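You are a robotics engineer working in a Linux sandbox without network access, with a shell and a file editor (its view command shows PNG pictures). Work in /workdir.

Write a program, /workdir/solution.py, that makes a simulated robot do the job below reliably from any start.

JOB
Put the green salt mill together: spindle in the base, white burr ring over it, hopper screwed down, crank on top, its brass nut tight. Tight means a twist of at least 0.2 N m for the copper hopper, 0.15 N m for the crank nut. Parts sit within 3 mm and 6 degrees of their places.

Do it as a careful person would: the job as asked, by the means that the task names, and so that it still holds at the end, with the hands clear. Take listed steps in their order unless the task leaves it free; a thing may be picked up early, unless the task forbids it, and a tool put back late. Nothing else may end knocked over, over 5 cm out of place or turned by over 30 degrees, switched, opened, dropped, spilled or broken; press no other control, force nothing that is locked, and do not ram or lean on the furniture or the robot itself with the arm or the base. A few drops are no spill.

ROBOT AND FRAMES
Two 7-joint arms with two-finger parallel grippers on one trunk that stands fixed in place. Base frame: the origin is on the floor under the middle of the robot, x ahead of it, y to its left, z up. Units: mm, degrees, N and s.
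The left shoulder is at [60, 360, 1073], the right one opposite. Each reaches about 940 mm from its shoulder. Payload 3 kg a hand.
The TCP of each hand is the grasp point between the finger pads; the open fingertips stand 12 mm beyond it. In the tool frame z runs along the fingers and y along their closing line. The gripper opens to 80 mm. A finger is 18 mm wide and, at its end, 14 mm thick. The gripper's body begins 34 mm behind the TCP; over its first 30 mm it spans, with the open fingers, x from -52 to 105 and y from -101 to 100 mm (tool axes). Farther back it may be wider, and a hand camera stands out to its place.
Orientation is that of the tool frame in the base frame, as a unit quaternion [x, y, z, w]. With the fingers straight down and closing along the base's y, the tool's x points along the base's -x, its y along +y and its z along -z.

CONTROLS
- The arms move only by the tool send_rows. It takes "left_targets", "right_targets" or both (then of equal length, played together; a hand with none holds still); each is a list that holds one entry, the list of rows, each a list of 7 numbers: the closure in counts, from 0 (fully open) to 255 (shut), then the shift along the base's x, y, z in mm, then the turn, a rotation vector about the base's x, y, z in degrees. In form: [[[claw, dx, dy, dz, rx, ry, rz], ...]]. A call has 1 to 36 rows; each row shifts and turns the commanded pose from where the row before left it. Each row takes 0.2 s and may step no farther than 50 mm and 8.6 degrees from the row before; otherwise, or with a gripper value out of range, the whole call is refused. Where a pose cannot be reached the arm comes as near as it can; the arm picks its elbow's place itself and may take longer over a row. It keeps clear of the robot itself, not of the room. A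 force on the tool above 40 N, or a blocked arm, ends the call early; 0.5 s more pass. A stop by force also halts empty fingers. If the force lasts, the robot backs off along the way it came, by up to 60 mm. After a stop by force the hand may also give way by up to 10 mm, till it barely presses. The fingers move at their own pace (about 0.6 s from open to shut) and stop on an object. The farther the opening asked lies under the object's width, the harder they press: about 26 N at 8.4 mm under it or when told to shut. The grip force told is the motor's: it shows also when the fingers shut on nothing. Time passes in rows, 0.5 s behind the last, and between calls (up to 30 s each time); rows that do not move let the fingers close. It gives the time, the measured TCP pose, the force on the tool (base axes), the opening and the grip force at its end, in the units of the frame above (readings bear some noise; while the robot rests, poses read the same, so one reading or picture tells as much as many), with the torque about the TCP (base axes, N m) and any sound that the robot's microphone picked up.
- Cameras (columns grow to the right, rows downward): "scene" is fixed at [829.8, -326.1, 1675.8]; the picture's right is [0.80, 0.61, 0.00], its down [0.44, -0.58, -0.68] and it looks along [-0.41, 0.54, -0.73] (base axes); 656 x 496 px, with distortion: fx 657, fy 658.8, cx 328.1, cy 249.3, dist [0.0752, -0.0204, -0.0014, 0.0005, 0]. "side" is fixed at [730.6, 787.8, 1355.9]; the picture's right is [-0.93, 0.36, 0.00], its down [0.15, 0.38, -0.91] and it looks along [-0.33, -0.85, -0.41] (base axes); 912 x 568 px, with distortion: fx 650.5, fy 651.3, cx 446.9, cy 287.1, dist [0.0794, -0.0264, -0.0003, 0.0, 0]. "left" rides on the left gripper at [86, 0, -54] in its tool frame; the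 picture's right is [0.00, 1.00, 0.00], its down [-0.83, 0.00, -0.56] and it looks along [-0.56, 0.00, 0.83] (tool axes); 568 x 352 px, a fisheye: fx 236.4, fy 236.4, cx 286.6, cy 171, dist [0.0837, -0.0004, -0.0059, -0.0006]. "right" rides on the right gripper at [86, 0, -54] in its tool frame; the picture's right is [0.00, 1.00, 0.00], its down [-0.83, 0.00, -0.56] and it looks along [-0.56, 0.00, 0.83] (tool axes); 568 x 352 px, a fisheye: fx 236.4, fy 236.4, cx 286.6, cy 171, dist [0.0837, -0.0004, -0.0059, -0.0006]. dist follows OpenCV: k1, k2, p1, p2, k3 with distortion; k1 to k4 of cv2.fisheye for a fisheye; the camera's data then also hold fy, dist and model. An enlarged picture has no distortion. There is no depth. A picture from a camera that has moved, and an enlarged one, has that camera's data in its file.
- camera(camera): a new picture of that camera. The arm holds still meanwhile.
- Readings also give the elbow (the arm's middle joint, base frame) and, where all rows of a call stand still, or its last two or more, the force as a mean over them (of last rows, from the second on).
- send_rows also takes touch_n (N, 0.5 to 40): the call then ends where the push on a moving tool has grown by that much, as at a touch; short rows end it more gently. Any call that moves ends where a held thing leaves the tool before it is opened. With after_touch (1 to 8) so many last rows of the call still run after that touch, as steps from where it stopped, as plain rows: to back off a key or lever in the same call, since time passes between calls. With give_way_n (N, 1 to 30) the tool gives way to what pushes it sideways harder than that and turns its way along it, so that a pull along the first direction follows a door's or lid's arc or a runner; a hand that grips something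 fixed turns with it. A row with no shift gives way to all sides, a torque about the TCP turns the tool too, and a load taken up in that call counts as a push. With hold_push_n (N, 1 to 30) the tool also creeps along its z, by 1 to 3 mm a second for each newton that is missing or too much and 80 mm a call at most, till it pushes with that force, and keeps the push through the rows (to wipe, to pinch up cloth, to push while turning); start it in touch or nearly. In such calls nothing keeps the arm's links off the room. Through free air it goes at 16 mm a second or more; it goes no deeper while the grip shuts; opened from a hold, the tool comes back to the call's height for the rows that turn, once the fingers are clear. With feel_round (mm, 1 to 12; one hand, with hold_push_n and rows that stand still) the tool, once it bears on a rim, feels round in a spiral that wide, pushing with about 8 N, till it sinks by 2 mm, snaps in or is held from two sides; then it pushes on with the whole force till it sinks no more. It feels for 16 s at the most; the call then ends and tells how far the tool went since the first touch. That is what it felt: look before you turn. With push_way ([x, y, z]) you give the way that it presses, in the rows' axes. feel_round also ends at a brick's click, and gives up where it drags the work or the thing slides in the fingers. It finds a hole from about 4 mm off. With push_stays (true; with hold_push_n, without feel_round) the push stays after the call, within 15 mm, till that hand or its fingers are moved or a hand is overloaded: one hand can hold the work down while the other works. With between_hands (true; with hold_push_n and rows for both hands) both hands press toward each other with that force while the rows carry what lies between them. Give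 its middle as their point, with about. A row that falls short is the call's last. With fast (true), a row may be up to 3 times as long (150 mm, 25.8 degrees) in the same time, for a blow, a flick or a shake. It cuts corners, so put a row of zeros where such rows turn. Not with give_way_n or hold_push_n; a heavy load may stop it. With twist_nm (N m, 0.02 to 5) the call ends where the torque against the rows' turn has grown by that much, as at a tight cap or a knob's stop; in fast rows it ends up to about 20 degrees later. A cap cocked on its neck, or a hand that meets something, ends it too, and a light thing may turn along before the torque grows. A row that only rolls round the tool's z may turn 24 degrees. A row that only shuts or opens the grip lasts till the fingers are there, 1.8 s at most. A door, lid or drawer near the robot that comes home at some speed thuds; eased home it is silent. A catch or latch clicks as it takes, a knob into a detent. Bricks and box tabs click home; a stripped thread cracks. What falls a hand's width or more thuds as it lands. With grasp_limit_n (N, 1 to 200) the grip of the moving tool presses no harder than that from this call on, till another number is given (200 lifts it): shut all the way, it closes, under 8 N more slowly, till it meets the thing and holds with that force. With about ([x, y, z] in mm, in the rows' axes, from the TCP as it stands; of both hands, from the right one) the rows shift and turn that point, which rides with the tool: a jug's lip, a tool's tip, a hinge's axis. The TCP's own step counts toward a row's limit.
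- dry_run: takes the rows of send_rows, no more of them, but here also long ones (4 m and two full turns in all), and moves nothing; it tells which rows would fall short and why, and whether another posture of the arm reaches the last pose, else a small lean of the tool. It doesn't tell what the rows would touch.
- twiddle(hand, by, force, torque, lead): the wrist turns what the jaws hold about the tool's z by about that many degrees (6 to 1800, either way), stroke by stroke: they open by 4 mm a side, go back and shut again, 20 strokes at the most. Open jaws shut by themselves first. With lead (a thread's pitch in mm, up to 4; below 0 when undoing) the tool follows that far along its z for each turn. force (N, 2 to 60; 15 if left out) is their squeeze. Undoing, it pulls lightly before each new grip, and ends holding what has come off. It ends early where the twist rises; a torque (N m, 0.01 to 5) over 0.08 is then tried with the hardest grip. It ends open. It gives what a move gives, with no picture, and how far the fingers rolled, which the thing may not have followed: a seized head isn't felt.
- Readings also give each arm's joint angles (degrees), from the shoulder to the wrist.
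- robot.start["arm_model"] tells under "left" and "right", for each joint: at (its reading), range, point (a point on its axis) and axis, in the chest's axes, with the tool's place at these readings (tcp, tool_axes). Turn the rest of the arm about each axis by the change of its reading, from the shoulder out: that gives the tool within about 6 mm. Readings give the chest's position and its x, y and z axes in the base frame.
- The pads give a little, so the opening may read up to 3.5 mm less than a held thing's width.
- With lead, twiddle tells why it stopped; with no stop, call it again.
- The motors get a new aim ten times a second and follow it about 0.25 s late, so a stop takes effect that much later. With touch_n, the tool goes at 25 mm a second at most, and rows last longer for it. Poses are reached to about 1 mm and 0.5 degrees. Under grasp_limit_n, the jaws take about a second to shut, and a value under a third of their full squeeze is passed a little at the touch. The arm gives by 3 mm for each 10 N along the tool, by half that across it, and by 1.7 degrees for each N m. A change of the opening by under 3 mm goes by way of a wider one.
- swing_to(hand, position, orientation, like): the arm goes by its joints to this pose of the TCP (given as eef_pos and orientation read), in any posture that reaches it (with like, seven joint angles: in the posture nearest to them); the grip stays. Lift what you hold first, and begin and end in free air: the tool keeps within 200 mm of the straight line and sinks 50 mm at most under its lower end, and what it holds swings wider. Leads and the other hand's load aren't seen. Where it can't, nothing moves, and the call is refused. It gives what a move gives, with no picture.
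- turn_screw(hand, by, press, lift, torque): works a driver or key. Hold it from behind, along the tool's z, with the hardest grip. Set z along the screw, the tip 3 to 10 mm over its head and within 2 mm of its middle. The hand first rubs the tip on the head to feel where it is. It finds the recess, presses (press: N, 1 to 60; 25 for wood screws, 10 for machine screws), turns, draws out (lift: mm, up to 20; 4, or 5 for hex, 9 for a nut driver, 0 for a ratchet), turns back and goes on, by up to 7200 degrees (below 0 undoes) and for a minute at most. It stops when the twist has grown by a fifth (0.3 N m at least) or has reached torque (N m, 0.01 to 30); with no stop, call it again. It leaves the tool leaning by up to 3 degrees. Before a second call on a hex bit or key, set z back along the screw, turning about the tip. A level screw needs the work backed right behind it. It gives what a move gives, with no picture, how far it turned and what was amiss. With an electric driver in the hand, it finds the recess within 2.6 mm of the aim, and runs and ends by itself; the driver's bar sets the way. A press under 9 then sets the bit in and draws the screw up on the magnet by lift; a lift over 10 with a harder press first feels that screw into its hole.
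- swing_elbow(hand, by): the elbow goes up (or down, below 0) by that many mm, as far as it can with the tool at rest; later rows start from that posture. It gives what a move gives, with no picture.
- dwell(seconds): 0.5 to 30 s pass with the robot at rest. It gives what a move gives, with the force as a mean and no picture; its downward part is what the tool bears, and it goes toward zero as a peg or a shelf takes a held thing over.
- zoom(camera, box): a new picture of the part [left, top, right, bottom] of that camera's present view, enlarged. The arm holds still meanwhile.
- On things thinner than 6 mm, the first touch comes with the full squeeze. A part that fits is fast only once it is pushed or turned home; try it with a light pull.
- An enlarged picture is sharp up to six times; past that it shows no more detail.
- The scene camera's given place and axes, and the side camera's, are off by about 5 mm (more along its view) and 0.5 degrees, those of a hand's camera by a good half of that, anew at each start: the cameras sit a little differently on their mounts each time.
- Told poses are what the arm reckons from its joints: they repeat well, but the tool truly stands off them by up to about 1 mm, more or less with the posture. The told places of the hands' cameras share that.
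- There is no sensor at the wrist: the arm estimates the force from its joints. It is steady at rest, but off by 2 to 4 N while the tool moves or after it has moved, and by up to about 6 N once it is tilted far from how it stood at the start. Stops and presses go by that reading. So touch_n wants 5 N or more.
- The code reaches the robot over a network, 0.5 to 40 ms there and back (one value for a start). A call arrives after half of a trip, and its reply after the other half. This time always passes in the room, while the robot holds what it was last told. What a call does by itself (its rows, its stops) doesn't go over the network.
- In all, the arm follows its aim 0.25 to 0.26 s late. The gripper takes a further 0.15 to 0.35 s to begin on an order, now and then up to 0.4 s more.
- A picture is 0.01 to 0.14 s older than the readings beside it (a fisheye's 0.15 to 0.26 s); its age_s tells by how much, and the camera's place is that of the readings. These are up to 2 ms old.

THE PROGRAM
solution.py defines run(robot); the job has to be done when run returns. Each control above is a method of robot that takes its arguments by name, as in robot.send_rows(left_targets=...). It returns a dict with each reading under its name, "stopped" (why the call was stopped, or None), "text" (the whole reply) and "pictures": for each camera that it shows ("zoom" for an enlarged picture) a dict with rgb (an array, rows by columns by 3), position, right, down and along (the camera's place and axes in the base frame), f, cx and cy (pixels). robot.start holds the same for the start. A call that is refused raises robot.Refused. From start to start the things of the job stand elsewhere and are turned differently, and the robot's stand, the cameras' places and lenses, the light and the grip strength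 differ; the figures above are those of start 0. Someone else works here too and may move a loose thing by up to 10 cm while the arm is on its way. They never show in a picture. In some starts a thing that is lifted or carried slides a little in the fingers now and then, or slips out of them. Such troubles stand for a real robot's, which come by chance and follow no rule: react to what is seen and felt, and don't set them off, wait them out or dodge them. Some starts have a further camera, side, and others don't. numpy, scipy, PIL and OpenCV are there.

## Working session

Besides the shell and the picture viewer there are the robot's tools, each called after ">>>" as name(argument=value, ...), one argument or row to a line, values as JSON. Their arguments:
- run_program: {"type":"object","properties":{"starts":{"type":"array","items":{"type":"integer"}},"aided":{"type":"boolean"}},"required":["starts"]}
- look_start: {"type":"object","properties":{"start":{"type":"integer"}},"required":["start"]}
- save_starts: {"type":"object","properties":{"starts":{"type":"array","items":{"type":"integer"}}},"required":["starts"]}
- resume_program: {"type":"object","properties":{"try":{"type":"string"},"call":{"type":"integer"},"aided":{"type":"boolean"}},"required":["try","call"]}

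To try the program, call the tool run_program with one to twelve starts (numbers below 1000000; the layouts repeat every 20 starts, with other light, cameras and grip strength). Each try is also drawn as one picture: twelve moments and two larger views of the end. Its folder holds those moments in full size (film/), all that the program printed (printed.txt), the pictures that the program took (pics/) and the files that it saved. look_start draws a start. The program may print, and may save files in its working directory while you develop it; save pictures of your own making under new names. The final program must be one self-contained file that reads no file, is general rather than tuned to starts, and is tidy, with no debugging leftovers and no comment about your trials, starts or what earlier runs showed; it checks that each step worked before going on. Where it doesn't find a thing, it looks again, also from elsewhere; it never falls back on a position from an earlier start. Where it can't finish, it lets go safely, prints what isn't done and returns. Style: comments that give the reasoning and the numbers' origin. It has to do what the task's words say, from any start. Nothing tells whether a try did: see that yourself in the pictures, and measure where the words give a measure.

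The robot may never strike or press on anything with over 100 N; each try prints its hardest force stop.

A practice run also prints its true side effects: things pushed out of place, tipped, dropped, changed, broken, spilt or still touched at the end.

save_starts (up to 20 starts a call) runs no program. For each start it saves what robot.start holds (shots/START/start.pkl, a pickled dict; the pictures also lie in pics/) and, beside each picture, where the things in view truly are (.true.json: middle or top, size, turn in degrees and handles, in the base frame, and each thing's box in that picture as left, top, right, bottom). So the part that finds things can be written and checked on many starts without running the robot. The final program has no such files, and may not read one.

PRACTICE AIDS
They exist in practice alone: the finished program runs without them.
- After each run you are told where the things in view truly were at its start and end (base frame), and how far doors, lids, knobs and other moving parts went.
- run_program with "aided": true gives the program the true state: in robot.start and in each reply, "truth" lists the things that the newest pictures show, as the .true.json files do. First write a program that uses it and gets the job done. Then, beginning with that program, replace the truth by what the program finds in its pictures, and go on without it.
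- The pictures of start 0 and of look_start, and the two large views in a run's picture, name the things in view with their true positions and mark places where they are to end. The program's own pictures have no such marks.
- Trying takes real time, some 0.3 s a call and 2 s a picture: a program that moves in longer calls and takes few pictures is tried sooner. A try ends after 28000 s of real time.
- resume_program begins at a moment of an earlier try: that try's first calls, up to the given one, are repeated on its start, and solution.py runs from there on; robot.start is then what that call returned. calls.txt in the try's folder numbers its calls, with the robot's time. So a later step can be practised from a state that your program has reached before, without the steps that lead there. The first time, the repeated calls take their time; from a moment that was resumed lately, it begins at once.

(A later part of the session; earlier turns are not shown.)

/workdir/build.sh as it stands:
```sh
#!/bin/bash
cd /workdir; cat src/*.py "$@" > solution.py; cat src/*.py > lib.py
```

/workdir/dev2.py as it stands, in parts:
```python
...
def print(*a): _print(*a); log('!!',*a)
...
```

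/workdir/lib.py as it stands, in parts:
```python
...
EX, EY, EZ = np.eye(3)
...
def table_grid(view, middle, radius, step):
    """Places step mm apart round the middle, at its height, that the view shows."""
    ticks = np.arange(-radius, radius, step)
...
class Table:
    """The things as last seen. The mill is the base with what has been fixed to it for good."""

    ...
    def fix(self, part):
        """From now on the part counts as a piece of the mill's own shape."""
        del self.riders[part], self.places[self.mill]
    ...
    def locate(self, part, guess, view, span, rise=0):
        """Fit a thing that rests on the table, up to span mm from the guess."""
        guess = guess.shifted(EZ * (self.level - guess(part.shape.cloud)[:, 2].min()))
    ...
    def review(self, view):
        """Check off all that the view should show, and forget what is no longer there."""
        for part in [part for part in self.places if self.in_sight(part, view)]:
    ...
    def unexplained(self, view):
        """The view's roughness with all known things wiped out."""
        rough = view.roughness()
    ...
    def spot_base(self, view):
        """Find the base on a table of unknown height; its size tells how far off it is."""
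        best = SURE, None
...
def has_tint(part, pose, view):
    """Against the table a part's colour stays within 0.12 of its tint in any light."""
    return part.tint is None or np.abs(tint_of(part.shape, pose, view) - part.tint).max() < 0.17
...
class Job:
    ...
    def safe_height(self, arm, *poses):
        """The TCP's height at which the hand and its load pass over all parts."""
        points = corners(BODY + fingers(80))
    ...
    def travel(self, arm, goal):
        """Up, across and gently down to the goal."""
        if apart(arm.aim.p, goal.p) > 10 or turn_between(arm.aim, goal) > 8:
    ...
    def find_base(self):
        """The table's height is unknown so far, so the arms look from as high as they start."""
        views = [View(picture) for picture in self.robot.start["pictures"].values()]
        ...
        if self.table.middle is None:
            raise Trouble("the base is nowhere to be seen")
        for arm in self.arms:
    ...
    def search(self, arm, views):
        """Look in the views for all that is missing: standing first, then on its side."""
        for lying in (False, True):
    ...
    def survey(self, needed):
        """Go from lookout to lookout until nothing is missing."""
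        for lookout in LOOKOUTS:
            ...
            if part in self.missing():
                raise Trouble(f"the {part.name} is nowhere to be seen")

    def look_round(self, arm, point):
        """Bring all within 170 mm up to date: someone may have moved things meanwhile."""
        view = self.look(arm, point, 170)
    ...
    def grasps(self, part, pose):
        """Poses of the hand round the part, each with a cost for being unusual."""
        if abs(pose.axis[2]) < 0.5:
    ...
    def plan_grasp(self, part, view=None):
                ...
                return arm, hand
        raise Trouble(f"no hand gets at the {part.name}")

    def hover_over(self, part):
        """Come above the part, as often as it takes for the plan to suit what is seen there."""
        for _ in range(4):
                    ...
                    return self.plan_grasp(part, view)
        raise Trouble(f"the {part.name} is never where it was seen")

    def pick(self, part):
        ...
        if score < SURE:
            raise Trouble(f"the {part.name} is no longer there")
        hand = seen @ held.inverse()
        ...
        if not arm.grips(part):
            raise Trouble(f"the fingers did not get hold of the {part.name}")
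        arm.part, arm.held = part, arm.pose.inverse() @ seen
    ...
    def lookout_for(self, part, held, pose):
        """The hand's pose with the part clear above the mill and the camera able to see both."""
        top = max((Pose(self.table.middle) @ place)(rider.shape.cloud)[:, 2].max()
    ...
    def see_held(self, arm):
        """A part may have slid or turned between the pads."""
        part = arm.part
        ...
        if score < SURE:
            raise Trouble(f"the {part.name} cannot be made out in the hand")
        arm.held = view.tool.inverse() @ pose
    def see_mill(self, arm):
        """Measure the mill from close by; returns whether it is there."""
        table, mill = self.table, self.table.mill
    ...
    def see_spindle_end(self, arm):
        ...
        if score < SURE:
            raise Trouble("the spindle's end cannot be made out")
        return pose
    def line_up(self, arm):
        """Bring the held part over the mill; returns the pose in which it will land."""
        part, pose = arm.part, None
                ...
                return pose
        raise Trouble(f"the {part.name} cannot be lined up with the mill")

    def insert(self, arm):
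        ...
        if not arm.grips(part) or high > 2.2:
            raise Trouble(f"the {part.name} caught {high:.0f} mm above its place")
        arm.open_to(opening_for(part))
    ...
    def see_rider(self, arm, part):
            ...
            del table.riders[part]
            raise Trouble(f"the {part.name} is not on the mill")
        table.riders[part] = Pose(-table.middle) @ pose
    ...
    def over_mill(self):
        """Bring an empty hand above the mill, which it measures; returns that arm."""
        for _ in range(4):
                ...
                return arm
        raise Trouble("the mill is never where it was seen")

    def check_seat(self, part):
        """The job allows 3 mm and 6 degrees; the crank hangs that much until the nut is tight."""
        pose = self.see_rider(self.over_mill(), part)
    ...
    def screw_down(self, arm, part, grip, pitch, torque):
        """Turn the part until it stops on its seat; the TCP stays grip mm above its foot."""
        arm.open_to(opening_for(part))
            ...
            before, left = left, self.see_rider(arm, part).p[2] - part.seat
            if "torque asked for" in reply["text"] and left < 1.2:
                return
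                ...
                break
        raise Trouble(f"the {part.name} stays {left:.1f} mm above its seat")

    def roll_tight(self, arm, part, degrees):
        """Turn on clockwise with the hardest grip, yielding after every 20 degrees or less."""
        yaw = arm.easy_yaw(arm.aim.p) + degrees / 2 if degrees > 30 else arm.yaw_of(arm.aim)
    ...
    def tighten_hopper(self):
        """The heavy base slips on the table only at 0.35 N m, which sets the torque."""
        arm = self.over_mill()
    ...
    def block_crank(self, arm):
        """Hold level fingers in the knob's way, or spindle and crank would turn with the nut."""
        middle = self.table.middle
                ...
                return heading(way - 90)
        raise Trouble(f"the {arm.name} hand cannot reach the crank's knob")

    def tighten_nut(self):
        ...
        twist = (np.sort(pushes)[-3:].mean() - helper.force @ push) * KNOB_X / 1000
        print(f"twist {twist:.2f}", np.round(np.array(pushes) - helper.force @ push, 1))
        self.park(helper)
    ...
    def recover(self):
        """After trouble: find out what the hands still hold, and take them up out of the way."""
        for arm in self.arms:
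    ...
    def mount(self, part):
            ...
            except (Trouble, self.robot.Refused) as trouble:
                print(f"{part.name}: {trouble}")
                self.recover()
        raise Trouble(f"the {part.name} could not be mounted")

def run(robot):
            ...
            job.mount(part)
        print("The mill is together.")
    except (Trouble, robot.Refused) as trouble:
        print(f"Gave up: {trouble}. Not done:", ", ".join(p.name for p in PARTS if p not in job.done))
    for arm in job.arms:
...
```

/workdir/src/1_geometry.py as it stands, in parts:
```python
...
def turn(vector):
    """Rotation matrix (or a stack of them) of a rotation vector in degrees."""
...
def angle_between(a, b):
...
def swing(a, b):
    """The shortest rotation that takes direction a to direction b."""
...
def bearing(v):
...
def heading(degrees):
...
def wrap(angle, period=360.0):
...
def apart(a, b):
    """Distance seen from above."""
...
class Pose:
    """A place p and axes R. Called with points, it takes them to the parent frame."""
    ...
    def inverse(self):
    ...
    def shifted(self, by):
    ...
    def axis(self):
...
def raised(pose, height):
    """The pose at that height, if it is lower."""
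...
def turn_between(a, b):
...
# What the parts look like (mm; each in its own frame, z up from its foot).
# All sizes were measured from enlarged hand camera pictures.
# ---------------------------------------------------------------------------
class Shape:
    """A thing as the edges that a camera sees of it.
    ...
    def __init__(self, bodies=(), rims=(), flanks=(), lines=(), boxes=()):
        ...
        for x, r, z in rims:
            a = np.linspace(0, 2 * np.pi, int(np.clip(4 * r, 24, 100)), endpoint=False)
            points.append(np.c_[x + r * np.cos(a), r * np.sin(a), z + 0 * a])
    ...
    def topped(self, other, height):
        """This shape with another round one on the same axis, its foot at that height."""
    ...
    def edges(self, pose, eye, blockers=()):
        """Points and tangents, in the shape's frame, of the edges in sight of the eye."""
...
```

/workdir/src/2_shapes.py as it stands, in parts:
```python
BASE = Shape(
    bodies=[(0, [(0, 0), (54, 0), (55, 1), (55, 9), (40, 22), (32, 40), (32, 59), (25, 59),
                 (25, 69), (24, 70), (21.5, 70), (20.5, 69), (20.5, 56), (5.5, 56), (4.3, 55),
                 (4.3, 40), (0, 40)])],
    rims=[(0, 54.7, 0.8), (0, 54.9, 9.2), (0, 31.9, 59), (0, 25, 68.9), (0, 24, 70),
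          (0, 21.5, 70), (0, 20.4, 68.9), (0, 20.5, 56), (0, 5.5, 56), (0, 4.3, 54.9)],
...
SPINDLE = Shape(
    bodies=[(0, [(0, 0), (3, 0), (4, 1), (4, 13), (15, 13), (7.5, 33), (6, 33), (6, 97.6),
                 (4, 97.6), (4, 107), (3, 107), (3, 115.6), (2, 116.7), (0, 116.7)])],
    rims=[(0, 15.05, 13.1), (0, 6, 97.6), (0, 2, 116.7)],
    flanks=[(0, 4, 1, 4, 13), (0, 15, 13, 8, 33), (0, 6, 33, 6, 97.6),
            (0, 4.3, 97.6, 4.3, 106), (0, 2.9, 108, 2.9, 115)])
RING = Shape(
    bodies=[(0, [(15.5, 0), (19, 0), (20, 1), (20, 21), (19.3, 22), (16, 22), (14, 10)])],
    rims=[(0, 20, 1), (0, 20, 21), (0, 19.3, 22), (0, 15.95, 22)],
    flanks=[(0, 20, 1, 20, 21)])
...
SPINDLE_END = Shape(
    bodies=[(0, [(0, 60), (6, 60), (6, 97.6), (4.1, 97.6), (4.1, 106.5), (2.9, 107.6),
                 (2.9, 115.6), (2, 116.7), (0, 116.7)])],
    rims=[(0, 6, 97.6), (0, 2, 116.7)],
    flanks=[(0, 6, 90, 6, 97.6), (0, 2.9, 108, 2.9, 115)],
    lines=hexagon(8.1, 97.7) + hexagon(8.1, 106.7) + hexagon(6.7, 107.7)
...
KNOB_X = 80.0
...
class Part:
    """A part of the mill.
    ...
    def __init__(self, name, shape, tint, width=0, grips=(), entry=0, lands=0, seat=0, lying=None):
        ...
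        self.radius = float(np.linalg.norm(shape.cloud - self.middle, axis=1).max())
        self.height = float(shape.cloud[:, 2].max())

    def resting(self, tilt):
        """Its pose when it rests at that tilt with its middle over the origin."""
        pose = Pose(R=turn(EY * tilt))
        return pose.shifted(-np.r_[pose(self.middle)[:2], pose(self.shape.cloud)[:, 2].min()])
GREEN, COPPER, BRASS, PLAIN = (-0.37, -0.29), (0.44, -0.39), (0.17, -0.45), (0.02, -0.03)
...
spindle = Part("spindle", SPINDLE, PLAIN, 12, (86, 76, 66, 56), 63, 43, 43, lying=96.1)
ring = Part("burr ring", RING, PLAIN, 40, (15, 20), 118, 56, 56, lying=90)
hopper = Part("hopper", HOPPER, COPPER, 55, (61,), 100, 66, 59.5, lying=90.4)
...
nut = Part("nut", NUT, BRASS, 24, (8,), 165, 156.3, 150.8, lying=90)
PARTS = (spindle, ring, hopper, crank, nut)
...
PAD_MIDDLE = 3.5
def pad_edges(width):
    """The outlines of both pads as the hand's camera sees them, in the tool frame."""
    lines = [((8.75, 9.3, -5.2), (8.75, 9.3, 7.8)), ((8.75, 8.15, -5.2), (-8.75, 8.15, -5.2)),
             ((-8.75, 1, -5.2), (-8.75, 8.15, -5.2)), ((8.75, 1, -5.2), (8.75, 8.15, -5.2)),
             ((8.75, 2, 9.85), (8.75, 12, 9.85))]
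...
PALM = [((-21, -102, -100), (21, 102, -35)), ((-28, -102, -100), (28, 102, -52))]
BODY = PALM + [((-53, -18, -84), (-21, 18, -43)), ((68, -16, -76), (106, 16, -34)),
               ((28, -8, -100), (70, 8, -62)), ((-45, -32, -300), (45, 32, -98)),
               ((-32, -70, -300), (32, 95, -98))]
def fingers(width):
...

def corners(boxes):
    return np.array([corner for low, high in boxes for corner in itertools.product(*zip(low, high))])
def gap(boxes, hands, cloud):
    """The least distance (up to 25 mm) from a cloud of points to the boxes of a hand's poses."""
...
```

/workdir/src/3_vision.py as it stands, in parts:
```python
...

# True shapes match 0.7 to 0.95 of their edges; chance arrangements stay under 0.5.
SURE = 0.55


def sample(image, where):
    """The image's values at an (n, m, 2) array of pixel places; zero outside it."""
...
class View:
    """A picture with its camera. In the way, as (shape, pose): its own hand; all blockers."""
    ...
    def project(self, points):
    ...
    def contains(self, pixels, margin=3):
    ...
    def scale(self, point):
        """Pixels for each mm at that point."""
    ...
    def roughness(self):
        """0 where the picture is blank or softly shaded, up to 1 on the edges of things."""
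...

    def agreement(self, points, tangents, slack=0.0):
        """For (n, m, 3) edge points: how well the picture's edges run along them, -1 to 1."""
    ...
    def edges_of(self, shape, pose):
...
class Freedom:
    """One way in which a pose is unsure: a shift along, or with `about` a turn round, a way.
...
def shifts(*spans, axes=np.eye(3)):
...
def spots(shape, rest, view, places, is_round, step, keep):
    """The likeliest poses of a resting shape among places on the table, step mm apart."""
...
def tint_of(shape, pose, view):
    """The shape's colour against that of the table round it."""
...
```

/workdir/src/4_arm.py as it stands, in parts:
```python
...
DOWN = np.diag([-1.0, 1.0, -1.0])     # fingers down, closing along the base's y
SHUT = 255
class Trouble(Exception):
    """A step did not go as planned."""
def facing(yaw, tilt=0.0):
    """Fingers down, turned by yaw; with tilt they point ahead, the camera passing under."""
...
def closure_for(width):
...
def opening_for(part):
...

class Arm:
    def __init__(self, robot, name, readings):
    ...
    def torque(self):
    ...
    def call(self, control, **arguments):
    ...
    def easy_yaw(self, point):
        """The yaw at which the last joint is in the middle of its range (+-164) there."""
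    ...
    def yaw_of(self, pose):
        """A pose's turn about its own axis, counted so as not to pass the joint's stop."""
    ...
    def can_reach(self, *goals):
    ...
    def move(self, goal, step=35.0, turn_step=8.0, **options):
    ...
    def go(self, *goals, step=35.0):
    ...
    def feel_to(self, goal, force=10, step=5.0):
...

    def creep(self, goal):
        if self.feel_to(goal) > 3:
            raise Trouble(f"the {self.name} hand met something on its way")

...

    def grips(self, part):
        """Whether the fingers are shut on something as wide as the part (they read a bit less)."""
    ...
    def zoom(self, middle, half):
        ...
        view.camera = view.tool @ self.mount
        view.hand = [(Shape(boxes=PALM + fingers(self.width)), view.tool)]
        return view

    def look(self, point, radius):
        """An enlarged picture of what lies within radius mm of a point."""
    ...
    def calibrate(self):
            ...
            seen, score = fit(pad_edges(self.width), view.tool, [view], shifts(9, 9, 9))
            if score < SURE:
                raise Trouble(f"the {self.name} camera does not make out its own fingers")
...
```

View /workdir/v/a.png

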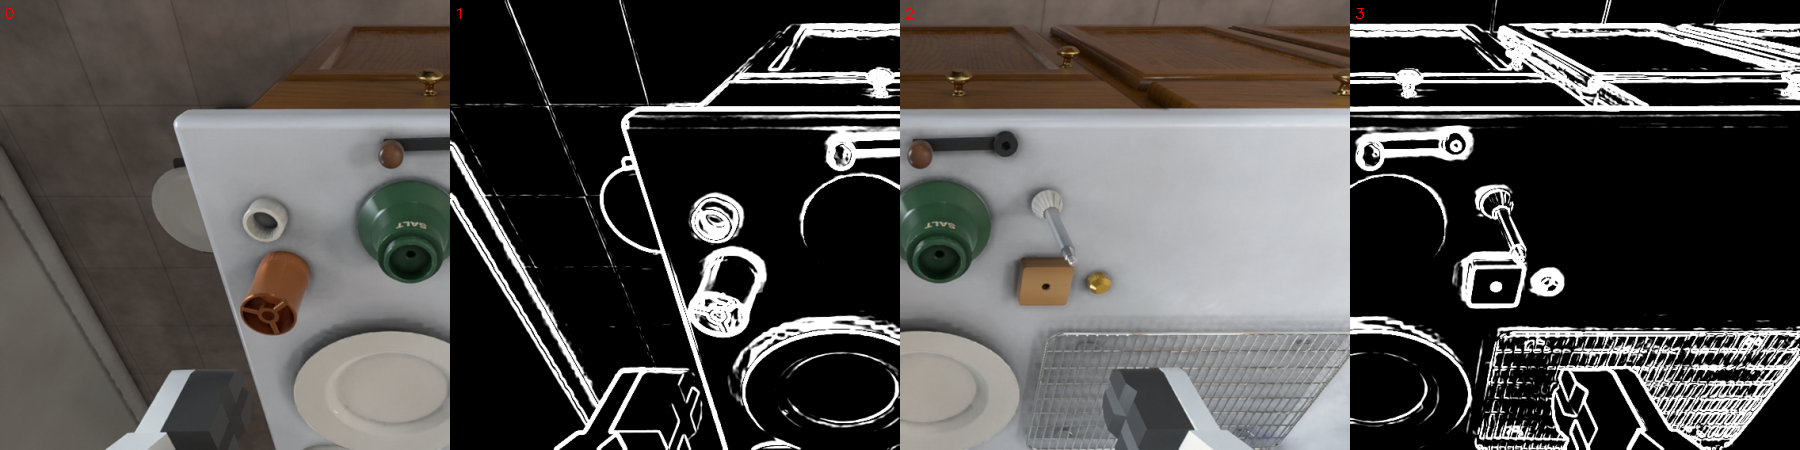

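```bash
cd /workdir && python3 - <<'EOF'
p='src/2_shapes.py'; s=open(p).read()
s=s.replace('''ring = Part("burr ring", RING, PLAIN, 40, (15, 20), 118, 56, 56, lying=90)''','''ring = Part("burr ring", RING, PLAIN, 40, (20, 15), 76, 56, 56, lying=90)''')
s=s.replace('''        self.height = float(shape.cloud[:, 2].max())
''','''        self.height = float(shape.cloud[:, 2].max())
        # True shapes match 0.7 to 0.95 of their edges and chance arrangements under 0.5;
        # the thin, mirroring spindle matches less, both truly and by chance.
        self.sure = 0.45 if shape is SPINDLE else 0.55
''')
open(p,'w').write(s)
p='src/3_vision.py'; s=open(p).read()
s=s.replace('''# True shapes match 0.7 to 0.95 of their edges; chance arrangements stay under 0.5.
SURE = 0.55


''','')
s=s.replace('''    def agreement(self''','''    def paleness(self):
        """1 where the picture is about as light as the white table top."""
        light = cv2.GaussianBlur(self.tones.min(2), (0, 0), 2)
        return (light > 0.78 * np.percentile(light, 88)).astype(np.float32)

    def around(self, image, points, mm):
        """An image's mean within about mm of the points."""
        spread = mm * self.scale(points.mean(0))
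        return sample(cv2.GaussianBlur(image, (0, 0), spread), self.project(points)[:, None])[:, 0]

    def agreement(self''')
open(p,'w').write(s)
p='src/4_arm.py'; s=open(p).read()
s=s.replace("if score < SURE:","if score < 0.55:")
s=s.replace('''            view.hand = [(Shape''','XX')
s=s.replace('''        view.hand = [(Shape(boxes=PALM + fingers(self.width)), view.tool)]
''','''        view.hand = [(Shape(boxes=PALM + fingers(self.width)), view.tool)]
        if self.part:
            view.hand.append((self.part.shape, view.tool @ self.held))
''')
open(p,'w').write(s)
p='src/1_geometry.py'; s=open(p).read()
s=s.replace("int(np.clip(4 * r, 24, 100))","int(np.clip(4 * r, 12, 100))")
open(p,'w').write(s)
EOF
cat > src/5_table.py <<'EOF'
# ---------------------------------------------------------------------------
# Keeping track of what stands where
# ---------------------------------------------------------------------------

def table_grid(view, middle, radius, step):
    """Places step mm apart round the middle, at its height, that the view shows."""
    ticks = np.arange(-radius, radius, step)
    places = middle + np.array(np.meshgrid(ticks, ticks, [0])).reshape(3, -1).T
    ahead = (places - view.camera.p) @ view.camera.axis > 50
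    return places[ahead & view.contains(view.project(places))]


def has_tint(part, pose, view):
    """Against the table a part's colour stays within 0.12 of its tint in any light."""
    return part.tint is None or np.abs(tint_of(part.shape, pose, view) - part.tint).max() < 0.17


class Table:
    """The things as last seen. The mill is the base with what has been fixed to it for good."""

    def __init__(self):
        self.mill = Part("mill", BASE, GREEN)
        self.middle = None      # where the mill was last seen, at the height of the table
        self.places = {}        # poses of the mill and of the loose parts
        self.riders = {}        # poses, from the mill's middle, of the parts that are on it
        self.footing = []       # places where things have stood, so that there is table

    @property
    def level(self):
        return self.middle[2]

    def note(self, part, pose):
        self.places[part] = pose
        if part is self.mill:
            self.middle = pose.p
        place = np.r_[pose(part.middle)[:2], self.level]
        if all(apart(place, known) > 25 for known in self.footing):
            self.footing.append(place)

    def fix(self, part):
        """From now on the part counts as a piece of the mill's own shape."""
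        del self.riders[part], self.places[self.mill]
        self.mill = Part("mill", self.mill.shape.topped(part.shape, part.seat), None)
        self.note(self.mill, Pose(self.middle))

    def pose_of(self, part):
        return self.places.get(part) or Pose(self.middle) @ self.riders[part]

    def things(self, but=None):
        parts = [*self.places, *(self.riders if self.mill in self.places else ())]
        return [(part.shape, self.pose_of(part)) for part in parts if part is not but]

    def cloud(self, but=None):
        return np.vstack([np.zeros((0, 3))] + [pose(shape.cloud) for shape, pose in self.things(but)])

    def fit(self, part, guess, view, freedoms, step, shape=None):
        view.blockers = view.hand + self.things(but=part)
        return fit(shape or part.shape, guess, [view], freedoms, step)

    def locate(self, part, guess, view, span, rise=0):
        """Fit a thing that rests on the table, up to span mm from the guess."""
        guess = guess.shifted(EZ * (self.level - guess(part.shape.cloud)[:, 2].min()))
        freedoms = shifts(span, span, rise)
        if not part.round or abs(guess.axis[2]) < 0.9:
            freedoms.insert(0, Freedom(EZ, 1.5 * span, guess(part.middle)))
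        step = np.clip(2.5 / view.scale(guess.p), 1, 2)
        return self.fit(part, guess, view, freedoms, step)

    def in_sight(self, part, pose, view):
        view.blockers = view.hand + self.things(but=part)
        return len(view.edges_of(part.shape, pose)[0]) > 0.6 * len(part.shape.edges(pose, view.camera.p)[0])

    def review(self, view):
        """Check off all that the view should show, and forget what is no longer there."""
        for part in [part for part, pose in self.places.items() if self.in_sight(part, pose, view)]:
            pose, score = self.locate(part, self.places.pop(part), view, 6)
            if score > part.sure - 0.1:
                self.note(part, pose)

    def unexplained(self, view):
        """The view's roughness with all known things wiped out."""
        rough = view.roughness()
        for shape, pose in self.things():
            points = pose(shape.cloud)
            if ((points - view.camera.p) @ view.camera.axis).min() > 20:
                hull = cv2.convexHull(view.project(points).astype(np.int32))
                cv2.fillPoly(rough, [hull], 0)
                cv2.polylines(rough, [hull], True, 0, 9)
        return rough

    def candidates(self, part, views, tilt):
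        """(score, pose), the best first, where the views may show the part resting at that tilt."""
        rest, found = part.resting(tilt), []
        is_round = part.round and tilt % 180 == 0
        step = min(part.radius / 5, 4 if is_round else 5)
        for view in views:
            # Only places on the table with unexplained edges near them are tried.
            places = table_grid(view, self.middle, 450, step)
            if len(places):
                places = places[(view.around(self.unexplained(view), places + rest(part.middle), 8) > 0.04)
                                & (view.around(view.paleness(), places, part.radius) > 0.15)]
            for guess in spots(part.shape, rest, view, places, is_round, step, 10) if len(places) else ():
                if has_tint(part, guess, view) and self.in_sight(part, guess, view):
                    pose, score = self.locate(part, guess, view, step)
                    found.append((score, pose))
        found.sort(key=lambda candidate: -candidate[0])
        return [(score, pose) for k, (score, pose) in enumerate(found) if score > part.sure - 0.1
                and all(apart(pose.p, better.p) > 10 for _, better in found[:k])]

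    def spot_base(self, view):
        """Find the base on a table of unknown height; its size tells how far off it is."""
        best = self.mill.sure, None
        for level in range(720, 1100, 40):
            places = table_grid(view, np.array([550.0, 0, level]), 550, 8)
            for guess in spots(BASE, Pose(), view, places, True, 8, 2) if len(places) else ():
                if has_tint(self.mill, guess, view) and self.in_sight(self.mill, guess, view):
                    along = Freedom(guess.p - view.camera.p, 30)
                    pose, score = fit(BASE, guess, [view], [along] + shifts(5, 5), 3)
                    best = max(best, (score, pose), key=lambda candidate: candidate[0])
        if best[1]:
            self.note(self.mill, best[1])

    def clutter(self, view, rough, points):
        """How much the view shows under those points that is no part, such as a plate's rim.

        The other things on this table are at most 25 mm high.
        """
        points = points[points[:, 2] < self.level + 28] * (1, 1, 0) + EZ * self.level
        if not len(points):
            return 0.0
        return float(sample(rough, view.project([points + z * EZ for z in (0, 7, 14, 21)])).mean())


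EOF
cat > src/6_job.py <<'EOF'
# ---------------------------------------------------------------------------
# The job
# ---------------------------------------------------------------------------

ATTEMPTS = 8
HOVER = 230         # TCP over the table when the hand is empty; the finished mill is 179 tall
# Where the hand looks from: x, y from the mill and the hand's yaw.
LOOKOUTS = ((-150, 0, 0), (0, 130, 0), (0, -130, 0), (-200, 200, 0), (-200, -200, 0),
            (60, 0, 0), (0, 200, -90), (0, -200, 90))


class Job:
    def __init__(self, robot):
        self.robot = robot
        readings = dict(robot.start)
        self.arms = [Arm(robot, name, readings) for name in ("left", "right")]
        self.table = Table()
        self.active = None      # the arm that is out over the table
        self.done = []

    # ----- getting about -----

    def other(self, arm):
        return self.arms[arm is self.arms[0]]

    def stretch(self, arm, *points):
        return max(apart(arm.shoulder, point) for point in points)

    def safe_height(self, arm, *poses):
        """The TCP's height at which the hand and its load pass over all parts."""
        points = corners(BODY + fingers(80))
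        if arm.part:
            points = np.vstack([points, arm.held(arm.part.shape.cloud)])
        hang = max(-(points @ pose.R[2]).min() for pose in poses)
        # While a tilted hand turns, the ends of its palm dip.
        dip = 100 * np.sin(np.radians(max(angle_between(pose.axis, -EZ) for pose in poses))) - 20
        height = self.table.cloud()[:, 2].max(initial=self.table.level + hopper.height) + 22
        height += max(hang, dip)
        return height if arm.part else max(height, self.table.level + HOVER)

    def rise(self, arm, height=None):
        height = height or self.safe_height(arm, arm.aim)
        if arm.aim.p[2] < height - 2:
            arm.go(raised(arm.aim, height), step=18)

    def park(self, arm):
        goal = Pose((330, 500 * arm.side, self.table.level + 310), DOWN)
        if np.linalg.norm(arm.aim.p - goal.p) > 20:
            self.rise(arm)
            arm.go(goal)

    def take_turn(self, arm):
        if arm is not self.active:
            self.park(self.other(arm))
            self.active = arm

    def travel(self, arm, goal):
        """Up, across and gently down to the goal."""
        if apart(arm.aim.p, goal.p) > 10 or turn_between(arm.aim, goal) > 8:
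            height = self.safe_height(arm, arm.aim, goal)
            self.rise(arm, height)
            arm.go(raised(goal, height), step=20 if arm.part else 35)
        if goal.p[2] > arm.aim.p[2] + 10:
            arm.go(goal, step=18)
        arm.creep(goal)

    # ----- finding things -----

    def missing(self):
        at_hand = [*self.table.places, *self.table.riders, *self.done, *(arm.part for arm in self.arms)]
        return [part for part in (self.table.mill, hopper, crank, ring, spindle, nut)
                if part not in at_hand]

    def find_base(self):
        """The table's height is unknown so far, so the arms look from as high as they start."""
        table = self.table
        views = [View(picture) for picture in self.robot.start["pictures"].values()]
        for view in sorted(views, key=lambda view: view.model != "fisheye"):
            if table.middle is None:
                table.spot_base(view)
        for arm, x in itertools.product(self.arms, (550, 700, 400)):
            if table.middle is None:
                arm.go(Pose((x, 190 * arm.side, 1280), DOWN))
                arm.rest()
                for camera in (arm.name, "scene"):
                    table.spot_base(View(self.robot.camera(camera=camera)["pictures"][camera]))
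        if table.middle is None:
            raise Trouble("the base is nowhere to be seen")
        for arm in self.arms:
            arm.calibrate()
        arm = self.go_to_lookout(*LOOKOUTS[0])
        guess = table.places.pop(table.mill)
        view = arm.look(guess(EZ * 30), 90)
        along = Freedom(guess.p - view.camera.p, 35)
        pose, score = table.fit(table.mill, guess, view, [along] + shifts(22, 22), 2.5)
        table.footing.clear()
        if score > table.mill.sure:
            table.note(table.mill, pose)

    def go_to_lookout(self, x, y, yaw):
        goal = Pose(self.table.middle + (x, y, 340), facing(yaw))
        for arm in sorted(self.arms, key=lambda arm: (not arm.part, self.stretch(arm, goal.p))):
            if self.stretch(arm, goal.p) < 800:
                self.take_turn(arm)
                if arm.can_reach(goal):
                    self.travel(arm, goal)
                    return arm
        return None

    def search(self, arm, views):
        """Look in the views for all that is missing: standing first, then on its side."""
        for lying in (False, True):
            for part in self.missing():
                if lying and not part.lying:
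                    continue
                for score, pose in self.table.candidates(part, views, part.lying if lying else 0)[:3]:
                    if score < 0.8 or lying:
                        view = arm.look(pose(part.middle), part.radius + 15)
                        pose, score = self.table.locate(part, pose, view, 5)
                    if score > part.sure + 0.05:
                        self.table.note(part, pose)
                        break

    def survey(self, needed):
        """Go from lookout to lookout until nothing is missing."""
        for lookout in LOOKOUTS:
            arm = self.missing() and self.go_to_lookout(*lookout)
            if arm:
                views = [arm.zoom(arm.fisheye.centre + (shift, -10), 100) for shift in (-72, 72)]
                self.search(arm, views)
        for part in (self.table.mill, needed):
            if part in self.missing():
                raise Trouble(f"the {part.name} is nowhere to be seen")

    def look_round(self, arm, point):
        """Bring all within 170 mm up to date: someone may have moved things meanwhile."""
        view = arm.look(point, 170)
        self.table.review(view)
        self.search(arm, [view])
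        return view

    # ----- picking up -----

    def grasps(self, part, pose):
        """Poses of the hand round the part, each with a cost for being unusual."""
        if abs(pose.axis[2]) < 0.5:
            ways = [(bearing(pose.axis) + back, 0) for back in (0, 180)]
        elif part is crank:
            # With its arm away from the camera, the camera sees the mill past it.
            ways = [(bearing(pose.R[:, 0]) + off, cost) for off, cost in
                    ((0, 0), (20, 3), (-20, 3), (180, 5), (160, 7), (200, 7))]
        else:
            ways = [(yaw, 0) for yaw in range(0, 360, 15)]
        # Only a hand tilted by 42 degrees passes the spindle and takes the ring right down.
        tilts = (-42, 0, -20, 20) if part is ring else (0, -15, 15, -30, 30)
        tips, floor = corners(fingers(part.width)), pose(part.shape.cloud)[:, 2].min()
        for (yaw, cost), tilt, (rank, grip) in itertools.product(ways, tilts, enumerate(part.grips)):
            hand = Pose(pose(EZ * grip), facing(yaw, tilt)) @ Pose(-EZ * PAD_MIDDLE)
            lift = max(0, floor + 1.6 - hand(tips)[:, 2].min())
            yield hand.shifted(EZ * lift), cost + abs(tilt) / 4 + 1.5 * rank

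    def plan_grasp(self, part, view=None):
        """The arm and pose with the most room round the hand; if possible, one that suits the mill."""
        table = self.table
        pose, others = table.pose_of(part), table.cloud(but=part)
        own, boxes = pose(part.shape.cloud), BODY + fingers(opening_for(part))
        rough = view and table.unexplained(view)
        plans = []
        for hand, cost in self.grasps(part, pose):
            room = min(gap(boxes, [hand.shifted(EZ * up) for up in range(0, 200, 20)], others),
                       2 * gap(BODY, [hand], own),
                       hand(corners(BODY))[:, 2].min() - table.level)
            if room > 2.5:
                cost += 90 / room
                if view:
                    cost += 60 * sum(table.clutter(view, rough, hand(points))
                                     for points in low_points(opening_for(part)))
                if not self.landing(part, hand.inverse() @ pose, 0):
                    cost += 50
                for arm in self.arms:
                    roll = abs(arm.yaw_of(hand) - arm.easy_yaw(hand.p))
                    stretch = self.stretch(arm, wrist_of(hand), table.middle)
                    effort = (roll / 110) ** 3 + max(0, stretch - 550) / 40 + (arm is not self.active)
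                    if view:
                        effort += min(turn_between(arm.aim, hand) / 30, 1.5)
                    if roll < 155 and self.stretch(arm, wrist_of(hand)) < 830:
                        plans.append((cost + effort, arm, hand))
        reachable = []
        for _, arm, hand in sorted(plans, key=lambda plan: plan[0])[:60]:
            self.take_turn(arm)
            if arm.can_reach(self.hover_for(hand), hand):
                if self.plan_placing(arm, part, hand.inverse() @ pose):
                    return arm, hand
                reachable.append((arm, hand))
                if len(reachable) > 12:
                    break
        if not reachable:
            raise Trouble(f"no hand gets at the {part.name}")
        self.take_turn(reachable[0][0])
        return reachable[0]

    def hover_for(self, hand):
        """Above a grasp; a hand that points ahead would look past the part, so it hangs straight."""
        R = swing(hand.axis, -EZ) @ hand.R if hand.R[2, 0] < 0 else hand.R
        return Pose((*hand.p[:2], self.table.level + HOVER), R)

    def hover_over(self, part):
        """Come above the part, as often as it takes for the plan to suit what is seen there."""
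        table = self.table
        for _ in range(4):
            self.survey(part)
            arm, hand = self.plan_grasp(part)
            arm.open_to(80)
            self.travel(arm, self.hover_for(hand))
            expected = table.places[part](part.middle)
            view = self.look_round(arm, expected)
            if not {part, table.mill} & {*self.missing()} and apart(table.places[part](part.middle), expected) < 30:
                return self.plan_grasp(part, view)
        raise Trouble(f"the {part.name} is never where it was seen")

    def pick(self, part):
        arm, hand = self.hover_over(part)
        pose = self.table.places[part]
        # The last look is from just above it, where the camera is most exact.
        self.travel(arm, raised(hand, pose(part.shape.cloud)[:, 2].max() + 35))
        view = arm.look(pose(part.middle), part.radius + 8)
        seen, score = self.table.locate(part, pose, view, 6, rise=2.5)
        if score < part.sure:
            del self.table.places[part]
            raise Trouble(f"the {part.name} is no longer there")
        self.table.places[part] = seen
        self.take(arm, part, seen @ pose.inverse() @ hand)

    def take(self, arm, part, hand):
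        pose = self.table.pose_of(part)
        arm.open_to(opening_for(part))
        above = raised(hand, pose(part.shape.cloud)[:, 2].max() + 18)
        arm.creep(above)
        arm.settle_at(above)
        if arm.feel_to(hand, force=7, step=4) > 4:
            raise Trouble(f"the hand met something beside the {part.name}")
        arm.shut()
        self.table.places.pop(part, None)
        self.table.riders.pop(part, None)
        if not arm.grips(part):
            raise Trouble(f"the fingers did not get hold of the {part.name}")
        arm.part, arm.held, arm.misses = part, arm.pose.inverse() @ pose, 0
        arm.creep(arm.aim.shifted(EZ * 15))

    # ----- putting down -----

    def landing(self, part, held, yaw, place=None):
        """The part's pose when it bears on the mill, or on a place of the table; None if the
        hand has no room for that."""
        table = self.table
        pose = Pose(table.middle + EZ * part.lands if place is None else place, turn(EZ * yaw))
        tips = (pose @ held.inverse())(corners(fingers(part.width)))[:, 2].min() - table.level
        if place is None and part is ring:
            # The fingers stop at the pocket's rim; by then the ring must be well inside it.
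            pose = pose.shifted(EZ * max(0, 69.5 - tips))
            if pose.p[2] > table.level + 66.5:
                return None
        hand = pose @ held.inverse()
        others = table.cloud(but=part)
        if place is None:
            others = others[np.hypot(*(others - table.middle)[:, :2].T) < 100 if yaw == 0 else slice(None)]
        room = min(gap(BODY, [hand.shifted(EZ * up) for up in range(0, 100, 20)], others),
                   hand(corners(BODY))[:, 2].min() - table.level - (0 if place is not None else 20))
        return (pose, room) if room > 1.5 and tips > -1 else None

    def plan_placing(self, arm, part, held, place=None):
        """How the part is best turned when it is put down, given its pose in the hand."""
        plans = []
        for yaw in range(1, 360, 15):
            hand = Pose(self.table.middle if place is None else place, turn(EZ * yaw)) @ held.inverse()
            roll = abs(arm.yaw_of(hand) - arm.easy_yaw(hand.p))
            landing = roll < (120 if part is crank else 155) and self.landing(part, held, yaw, place)
            if landing:
                pose, room = landing
                cost = 30 / room + (roll / 70) ** 2
                if part is crank and nut in self.table.places:
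                    # The knob must not stand over the hand's way to the nut.
                    cost += max(0, 220 - apart(pose(EX * KNOB_X), self.table.places[nut].p)) / 10
                plans.append((cost, pose))
        for _, pose in sorted(plans, key=lambda plan: plan[0])[:10]:
            if arm.can_reach(self.lookout_for(held, pose), pose @ held.inverse()):
                return pose
        return None

    def lookout_for(self, held, pose):
        """The hand's pose with the part clear above the mill and the camera able to see both."""
        cloud = self.table.cloud()
        top = cloud[np.hypot(*(cloud - self.table.middle)[:, :2].T) < 95, 2].max()
        hand = raised(pose, top + 22) @ held.inverse()
        return hand.shifted(-30 * hand.axis * (1, 1, 0))

    def see_held(self, arm):
        """A part may have slid or turned between the pads."""
        part = arm.part
        view = arm.look((arm.pose @ arm.held)(part.middle), part.radius + 10)
        guess, axes, pads = view.tool @ arm.held, view.tool.R, view.tool(EZ * PAD_MIDDLE)
        view.blockers = view.hand[:1]
        freedoms = [Freedom(axes[:, 1], 20, pads)] + shifts(8, 0, 10, axes=axes)
        pose, _ = fit(part.shape, guess, [view], freedoms, 1.0)
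        freedoms = [Freedom(axes[:, 1], 3, pads), Freedom(np.cross(pose.axis, axes[:, 1]), 1.5, pads)]
        if not part.round:
            freedoms.append(Freedom(pose.axis, 5, pose.p))
        pose, score = fit(part.shape, pose, [view], freedoms + shifts(1.5, 1, 1.5, axes=axes), 0.7)
        if score < part.sure:
            raise Trouble(f"the {part.name} cannot be made out in the hand")
        arm.held = view.tool.inverse() @ pose

    def see_mill(self, arm):
        """Measure the mill from close by; returns whether it is there."""
        table, mill = self.table, self.table.mill
        view = arm.look(table.middle + EZ * mill.height * 0.7, 75)
        pose, score = table.locate(mill, table.places[mill], view, 6, rise=3)
        if score < mill.sure:
            del table.places[mill]
            self.look_round(arm, table.middle)
            return False
        table.note(mill, pose)
        return True

    def see_spindle_end(self, arm):
        guess = Pose(self.table.middle + EZ * spindle.seat)
        view = arm.look(guess(EZ * 106), 16)
        freedoms = [Freedom(EZ, 30, guess.p)] + shifts(2, 2, 0.5)
        pose, score = self.table.fit(spindle, guess, view, freedoms, 0.25, SPINDLE_END)
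        if score < spindle.sure:
            raise Trouble("the spindle's end cannot be made out")
        return pose

    def line_up(self, arm):
        """Bring the held part over the mill; returns the pose in which it will land."""
        part, table, pose = arm.part, self.table, None
        for _ in range(6):
            if table.mill not in table.places:
                self.survey(table.mill)
                self.take_turn(arm)
            pose = pose or self.plan_placing(arm, part, arm.held)
            if not pose:
                arm.misses += 2
                raise Trouble(f"as it is held, the {part.name} cannot be brought to the mill")
            self.travel(arm, self.lookout_for(arm.held, pose))
            self.see_held(arm)
            yaw, shift = bearing(pose.R[:, 0]), 0
            there = self.see_mill(arm)
            if there and part in (crank, nut):
                end = self.see_spindle_end(arm)
                shift = end.p - EZ * spindle.seat - table.middle
                if part is crank:
                    yaw += wrap(bearing(end.R[:, 0]) - yaw, 60)
            landing = there and self.landing(part, arm.held, yaw)
            pose = landing and landing[0].shifted(shift)
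            # A large correction would bring errors of the arm's own with it: look again from there.
            better = pose and self.lookout_for(arm.held, pose)
            if pose and np.linalg.norm(better.p - arm.pose.p) < 7 and turn_between(better, arm.pose) < 8:
                return pose
        raise Trouble(f"the {part.name} cannot be lined up with the mill")

    def insert(self, arm):
        part = arm.part
        arm.misses += 1
        pose = self.line_up(arm)
        goal = pose @ arm.held.inverse()
        entry = goal.shifted(EZ * (self.table.level + part.entry - pose.p[2]))
        arm.creep(raised(entry, arm.aim.p[2]))
        arm.creep(entry)
        arm.settle_at(entry)
        arm.feel_to(goal.shifted(-EZ * (0 if part is ring else 4)), force=6, step=1.5)
        arm.rest()
        high = arm.pose.p[2] - goal.p[2]
        if not arm.grips(part) or high > 2.2:
            raise Trouble(f"the {part.name} caught {high:.0f} mm above its place")
        arm.let_go()
        self.table.riders[part] = Pose(EZ * part.lands, pose.R)

    def put_down(self, arm):
        """Stand the held part on a bare spot with room round it, to take it anew or leave it."""
        part, table = arm.part, self.table
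        others, tried = table.cloud(), []
        reach = np.hypot(*part.shape.cloud[:, :2].T).max()

        def cost(place):
            room = np.hypot(*(others - place)[:, :2].T).min(initial=110 + reach)
            return max(self.stretch(either, place) for either in self.arms) / 5 - room

        places = [a + share * (b - a) for a, b in itertools.combinations(table.footing, 2)
                  for share in np.linspace(0, 1, 5)]
        for place in sorted(places, key=cost):
            if len(tried) > 8 or any(apart(place, other) < 30 for other in tried):
                continue
            tried.append(place)
            pose = self.plan_placing(arm, part, arm.held, place)
            if pose:
                hand = pose @ arm.held.inverse()
                self.travel(arm, raised(hand, self.safe_height(arm, hand)))
                view = arm.look(place, reach + 40)
                under = pose(part.shape.cloud * (1.4, 1.4, 0))
                if table.clutter(view, table.unexplained(view), under) < 0.03:
                    arm.feel_to(hand.shifted(EZ * 15))
                    if arm.feel_to(hand.shifted(-EZ * 12), force=6, step=2) < 24:
                        arm.let_go()
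                        table.note(part, pose)
                        return
        raise Trouble(f"there is no place to put the {part.name} down")

    # ----- checking and tightening -----

    def see_rider(self, arm, part):
        """The pose, from the mill's middle, of a part that has been put on the mill."""
        table = self.table
        guess = table.pose_of(part)
        view = arm.look(guess(EZ * part.height * 0.6), part.radius + (45 if part is crank else 8))
        leans = [Freedom(way, 4, guess(EZ * 8)) for way in (EX, EY)]
        pose, _ = table.fit(part, guess, view, [Freedom(EZ, 180, guess.p)] if part is crank
                            else shifts(0, 0, 9), 1.0 + (part is crank))
        if part is crank:
            leans = [Freedom(pose.R[:, 1], 9, pose.p), Freedom(pose.R[:, 0], 3, pose.p), Freedom(EZ, 4, pose.p)]
        pose, score = table.fit(part, pose, view, leans + shifts(0.8, 0.8, 1.5), 1)
        if score < part.sure:
            leans = [Freedom(way, 24, guess(part.middle * EZ)) for way in (EX, EY)]
            pose, score = table.fit(part, guess.shifted(EZ * 8), view, leans + shifts(4, 4, 10), part.radius / 11)
        if score < part.sure:
            del table.riders[part]
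            raise Trouble(f"the {part.name} is not on the mill")
        table.riders[part] = Pose(-table.middle) @ pose
        return table.riders[part]

    def over_mill(self):
        """Bring an empty hand above the mill, which it measures; returns that arm."""
        for _ in range(4):
            self.survey(self.table.mill)
            arm = self.active
            if not arm or self.stretch(arm, self.table.middle) > 780:
                arm = min(self.arms, key=lambda arm: self.stretch(arm, self.table.middle))
            self.take_turn(arm)
            easy = arm.easy_yaw(self.table.middle)
            yaw = np.clip(arm.yaw_of(arm.aim), easy - 130, easy + 130)
            self.travel(arm, Pose(self.table.middle + EZ * HOVER, facing(yaw)))
            if self.see_mill(arm):
                return arm
        raise Trouble("the mill is never where it was seen")

    def check_seat(self, part):
        """The job allows 3 mm and 6 degrees; the crank hangs that much until the nut is tight."""
        pose = self.see_rider(self.over_mill(), part)
        off, lean = np.linalg.norm(pose.p - EZ * part.seat), angle_between(pose.axis, EZ)
        if off > 2.5 or lean > (9 if part is crank else 5):
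            self.lift_off(part)
            raise Trouble(f"the {part.name} sat {off:.1f} mm and {lean:.0f} degrees off")

    def lift_off(self, part):
        arm, hand = self.plan_grasp(part)
        self.travel(arm, raised(hand, self.table.level + HOVER))
        self.take(arm, part, hand)

    def screw_down(self, arm, part, grip, pitch, torque):
        """Turn the part until it stops on its seat; the TCP stays grip mm above its foot."""
        arm.open_to(opening_for(part))
        left = self.table.riders[part].p[2] - part.seat
        for _ in range(6):
            hand = Pose(self.table.pose_of(part).p + EZ * grip, facing(arm.yaw_of(arm.aim)))
            arm.creep(hand)
            arm.settle_at(hand)
            reply = arm.call("twiddle", hand=arm.name, by=1080, force=15, torque=torque, lead=pitch)
            arm.aim, arm.closure = arm.pose, closure_for(arm.width)
            before, left = left, self.see_rider(arm, part).p[2] - part.seat
            if "torque asked for" in reply["text"] and left < 1.2:
                return
            if before - left < 0.7 and left > 1.2:
                break
        raise Trouble(f"the {part.name} stays {left:.1f} mm above its seat")

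    def roll_tight(self, arm, part, degrees):
        """Turn on clockwise with the hardest grip, yielding after every 20 degrees or less."""
        yaw = arm.easy_yaw(arm.aim.p) + degrees / 2 if degrees > 30 else arm.yaw_of(arm.aim)
        arm.go(Pose(arm.aim.p, facing(yaw)))
        arm.shut()
        if not arm.grips(part):
            raise Trouble(f"the fingers did not get hold of the {part.name}")
        for turned in np.linspace(0, degrees, 2 + degrees // 21)[1:]:
            arm.move(Pose(arm.aim.p, facing(yaw - turned)), turn_step=min(7, degrees / 4))
            yield
        arm.open_to(opening_for(part))

    def tighten_hopper(self):
        """The heavy base slips on the table only at 0.35 N m, which sets the torque."""
        arm = self.over_mill()
        self.see_rider(arm, hopper)
        # Gripping its top 15 mm keeps the palm off the spindle's tip.
        self.screw_down(arm, hopper, 70, 2.0, 0.3)
        list(self.roll_tight(arm, hopper, 12))

    def block_crank(self, arm):
        """Hold level fingers in the knob's way, or spindle and crank would turn with the nut."""
        middle = self.table.middle
        for off, opening in itertools.product((50, 40, 60, 30, 70), (0, 54)):
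            # Straight from the shoulder the wrist would come too near it.
            way = bearing(arm.shoulder - middle) - arm.side * off
            stop = Pose(middle + 82 * heading(way) + EZ * 161, facing(way + 180, 90))
            way_in = [stop.shifted(out * heading(way)) for out in (0, 12, 24, 36, 48)]
            above = stop.shifted(80 * heading(way) + EZ * 75)
            if gap(fingers(opening), way_in, self.table.cloud()) > 5 and arm.can_reach(above, way_in[-1], stop):
                arm.open_to(opening)
                arm.go(above, way_in[-1], step=25)
                arm.creep(stop)
                arm.open_to(min(opening, 28))
                return heading(way - 90)
        raise Trouble(f"the {arm.name} hand cannot reach the crank's knob")

    def unblock_crank(self, arm):
        if abs(arm.aim.axis[2]) < 0.1 and not arm.part:
            arm.open_to(arm.width + 20 * (arm.width > 10))
            arm.go(arm.aim.shifted(-70 * arm.aim.axis), step=15)
            self.park(arm)

    def tighten_nut(self):
        arm = self.over_mill()
        self.see_rider(arm, crank)
        self.see_rider(arm, nut)
        helper = self.other(arm)
        push = self.block_crank(helper)
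        self.screw_down(arm, nut, 14, 1.0, 0.25)
        # The nut tightens over a further third of a turn, until the pads slip at about 0.27 N m.
        # The knob's push on the other hand tells the twist.
        pushes = []
        for _ in self.roll_tight(arm, nut, 240):
            pushes.append(helper.force @ push)
        arm.rest(2)
        twist = (np.sort(pushes)[-3:].mean() - helper.force @ push) * KNOB_X / 1000
        print(f"twist {twist:.2f}", np.round(np.array(pushes) - helper.force @ push, 1))
        self.unblock_crank(helper)

    # ----- the whole -----

    def recover(self):
        """After trouble: find out what the hands still hold, and take them up out of the way."""
        for arm in self.arms:
            arm.aim = arm.pose
            if arm.part and not arm.grips(arm.part):
                if apart(arm.pose.p, self.table.middle) < 40:
                    self.table.riders[arm.part] = Pose(EZ * arm.part.lands)
                arm.part = None
            self.unblock_crank(arm)
            if not arm.part and arm.closure == SHUT:
                arm.open_to(arm.width + 14)
        for arm in self.arms:
            self.rise(arm)

    def mount(self, part):
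        for _ in range(ATTEMPTS):
            try:
                if self.active.part and self.active.misses >= 2:
                    self.put_down(self.active)
                if part not in self.table.riders:
                    if not self.active.part:
                        self.pick(part)
                    self.insert(self.active)
                if part is hopper:
                    self.tighten_hopper()
                if part is nut:
                    self.tighten_nut()
                self.check_seat(part)
                if part in (ring, hopper):
                    self.table.fix(part)
                self.done.append(part)
                return
            except (Trouble, self.robot.Refused) as trouble:
                print(f"{part.name}: {trouble}")
                self.recover()
        raise Trouble(f"the {part.name} could not be mounted")


def run(robot):
    job = Job(robot)
    try:
        job.find_base()
        for part in PARTS:
            job.mount(part)
        print("The mill is together.")
    except (Trouble, robot.Refused) as trouble:
        print(f"Gave up: {trouble}. Not done:", ", ".join(p.name for p in PARTS if p not in job.done))
    for arm in job.arms:
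        job.park(arm)
EOF
python3 - <<'EOF'
p='/workdir/src/4_arm.py'; s=open(p).read()
s=s.replace('''    def grips(self''','''    def let_go(self):
        self.open_to(opening_for(self.part))
        self.part = None

    def grips(self''')
s=s.replace('''    def creep(self, goal):
        if self.feel_to(goal) > 3:''','''    def creep(self, goal):
        still = np.linalg.norm(goal.p - self.aim.p) < 0.1 and turn_between(goal, self.aim) < 0.1
        if not still and self.feel_to(goal) > 3:''')
s=s.replace('''tool frame
        self.told''','''tool frame
        self.misses = 0               # insertions tried with this grip
        self.told''')
s=s.replace('''class Arm:''','''def wrist_of(hand):
    return hand(-210 * EZ)


class Arm:''')
open(p,'w').write(s)
p='/workdir/src/2_shapes.py'; s=open(p).read()
s=s.replace('''def corners(boxes):''','''def low_points(width):
    """Points under each fingertip and under the box on the palm, with 3 mm to spare."""
    def grid(xs, ys, z):
        return np.array(list(itertools.product(np.linspace(*xs, 6), np.linspace(*ys, 6), [z])))
    return [grid((-12, 12), (side * width / 2, side * (width / 2 + 18)), 12) for side in (-1, 1)] \\
        + [grid((-60, -40), (-22, 22), -44)]


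def corners(boxes):''')
open(p,'w').write(s)
EOF
./build.sh dev2.py && python3 -c "import solution" && rm -f log.txt
```

```text
(no output)
```

>>> run_program(
  starts=[0],
  aided=true,
)

```text
start 0: the program ran to its end; ended at 1142 s after 568 calls; force stops 0; side effects: sm crank on the floor; picture: runs/029_start0/film.png
truly, at the start (base frame, mm): salt mill base middle [527.0, 154.0, 953.0], turned -92.0 degrees; burr spindle middle [494.0, 262.0, 976.0], turned -29.0 degrees; burr ring middle [514.0, 5.0, 929.0], turned 69.0 degrees; mill crank middle [436.0, 176.0, 937.0], turned -89.0 degrees; copper hopper middle [589.0, 11.0, 955.0], turned 10.0 degrees; crank nut middle [603.0, 340.0, 926.0], turned -10.0 degrees; spindle block middle [597.0, 275.0, 928.0], turned -90.0 degrees
truly, at the end (base frame, mm): salt mill base middle [526.0, 154.0, 953.0], turned -99.0 degrees; burr spindle middle [525.0, 154.0, 1018.0], turned -48.0 degrees; burr ring middle [525.0, 154.0, 985.0], turned 146.0 degrees; mill crank middle [242.0, -62.0, 19.0], turned 67.0 degrees; copper hopper middle [526.0, 154.0, 1015.0], turned -58.0 degrees; crank nut middle [603.0, 340.0, 926.0], turned -10.0 degrees
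truly, parts that move: end drawer slides from 0 (shut) to 400 (open) mm: 0 at the start, 0 to 0 on the way, 0 at the end
crank: the left arm was stopped: stopped in row 10 (left hand): the held thing left the tool; the commanded pose is now the measured one
crank: the crank is nowhere to be seen
crank: the crank is nowhere to be seen
crank: the crank is nowhere to be seen
crank: the crank is nowhere to be seen
crank: the crank is nowhere to be seen
crank: the crank is nowhere to be seen
crank: the crank is nowhere to be seen
Gave up: the crank could not be mounted. Not done: crank, nut
```

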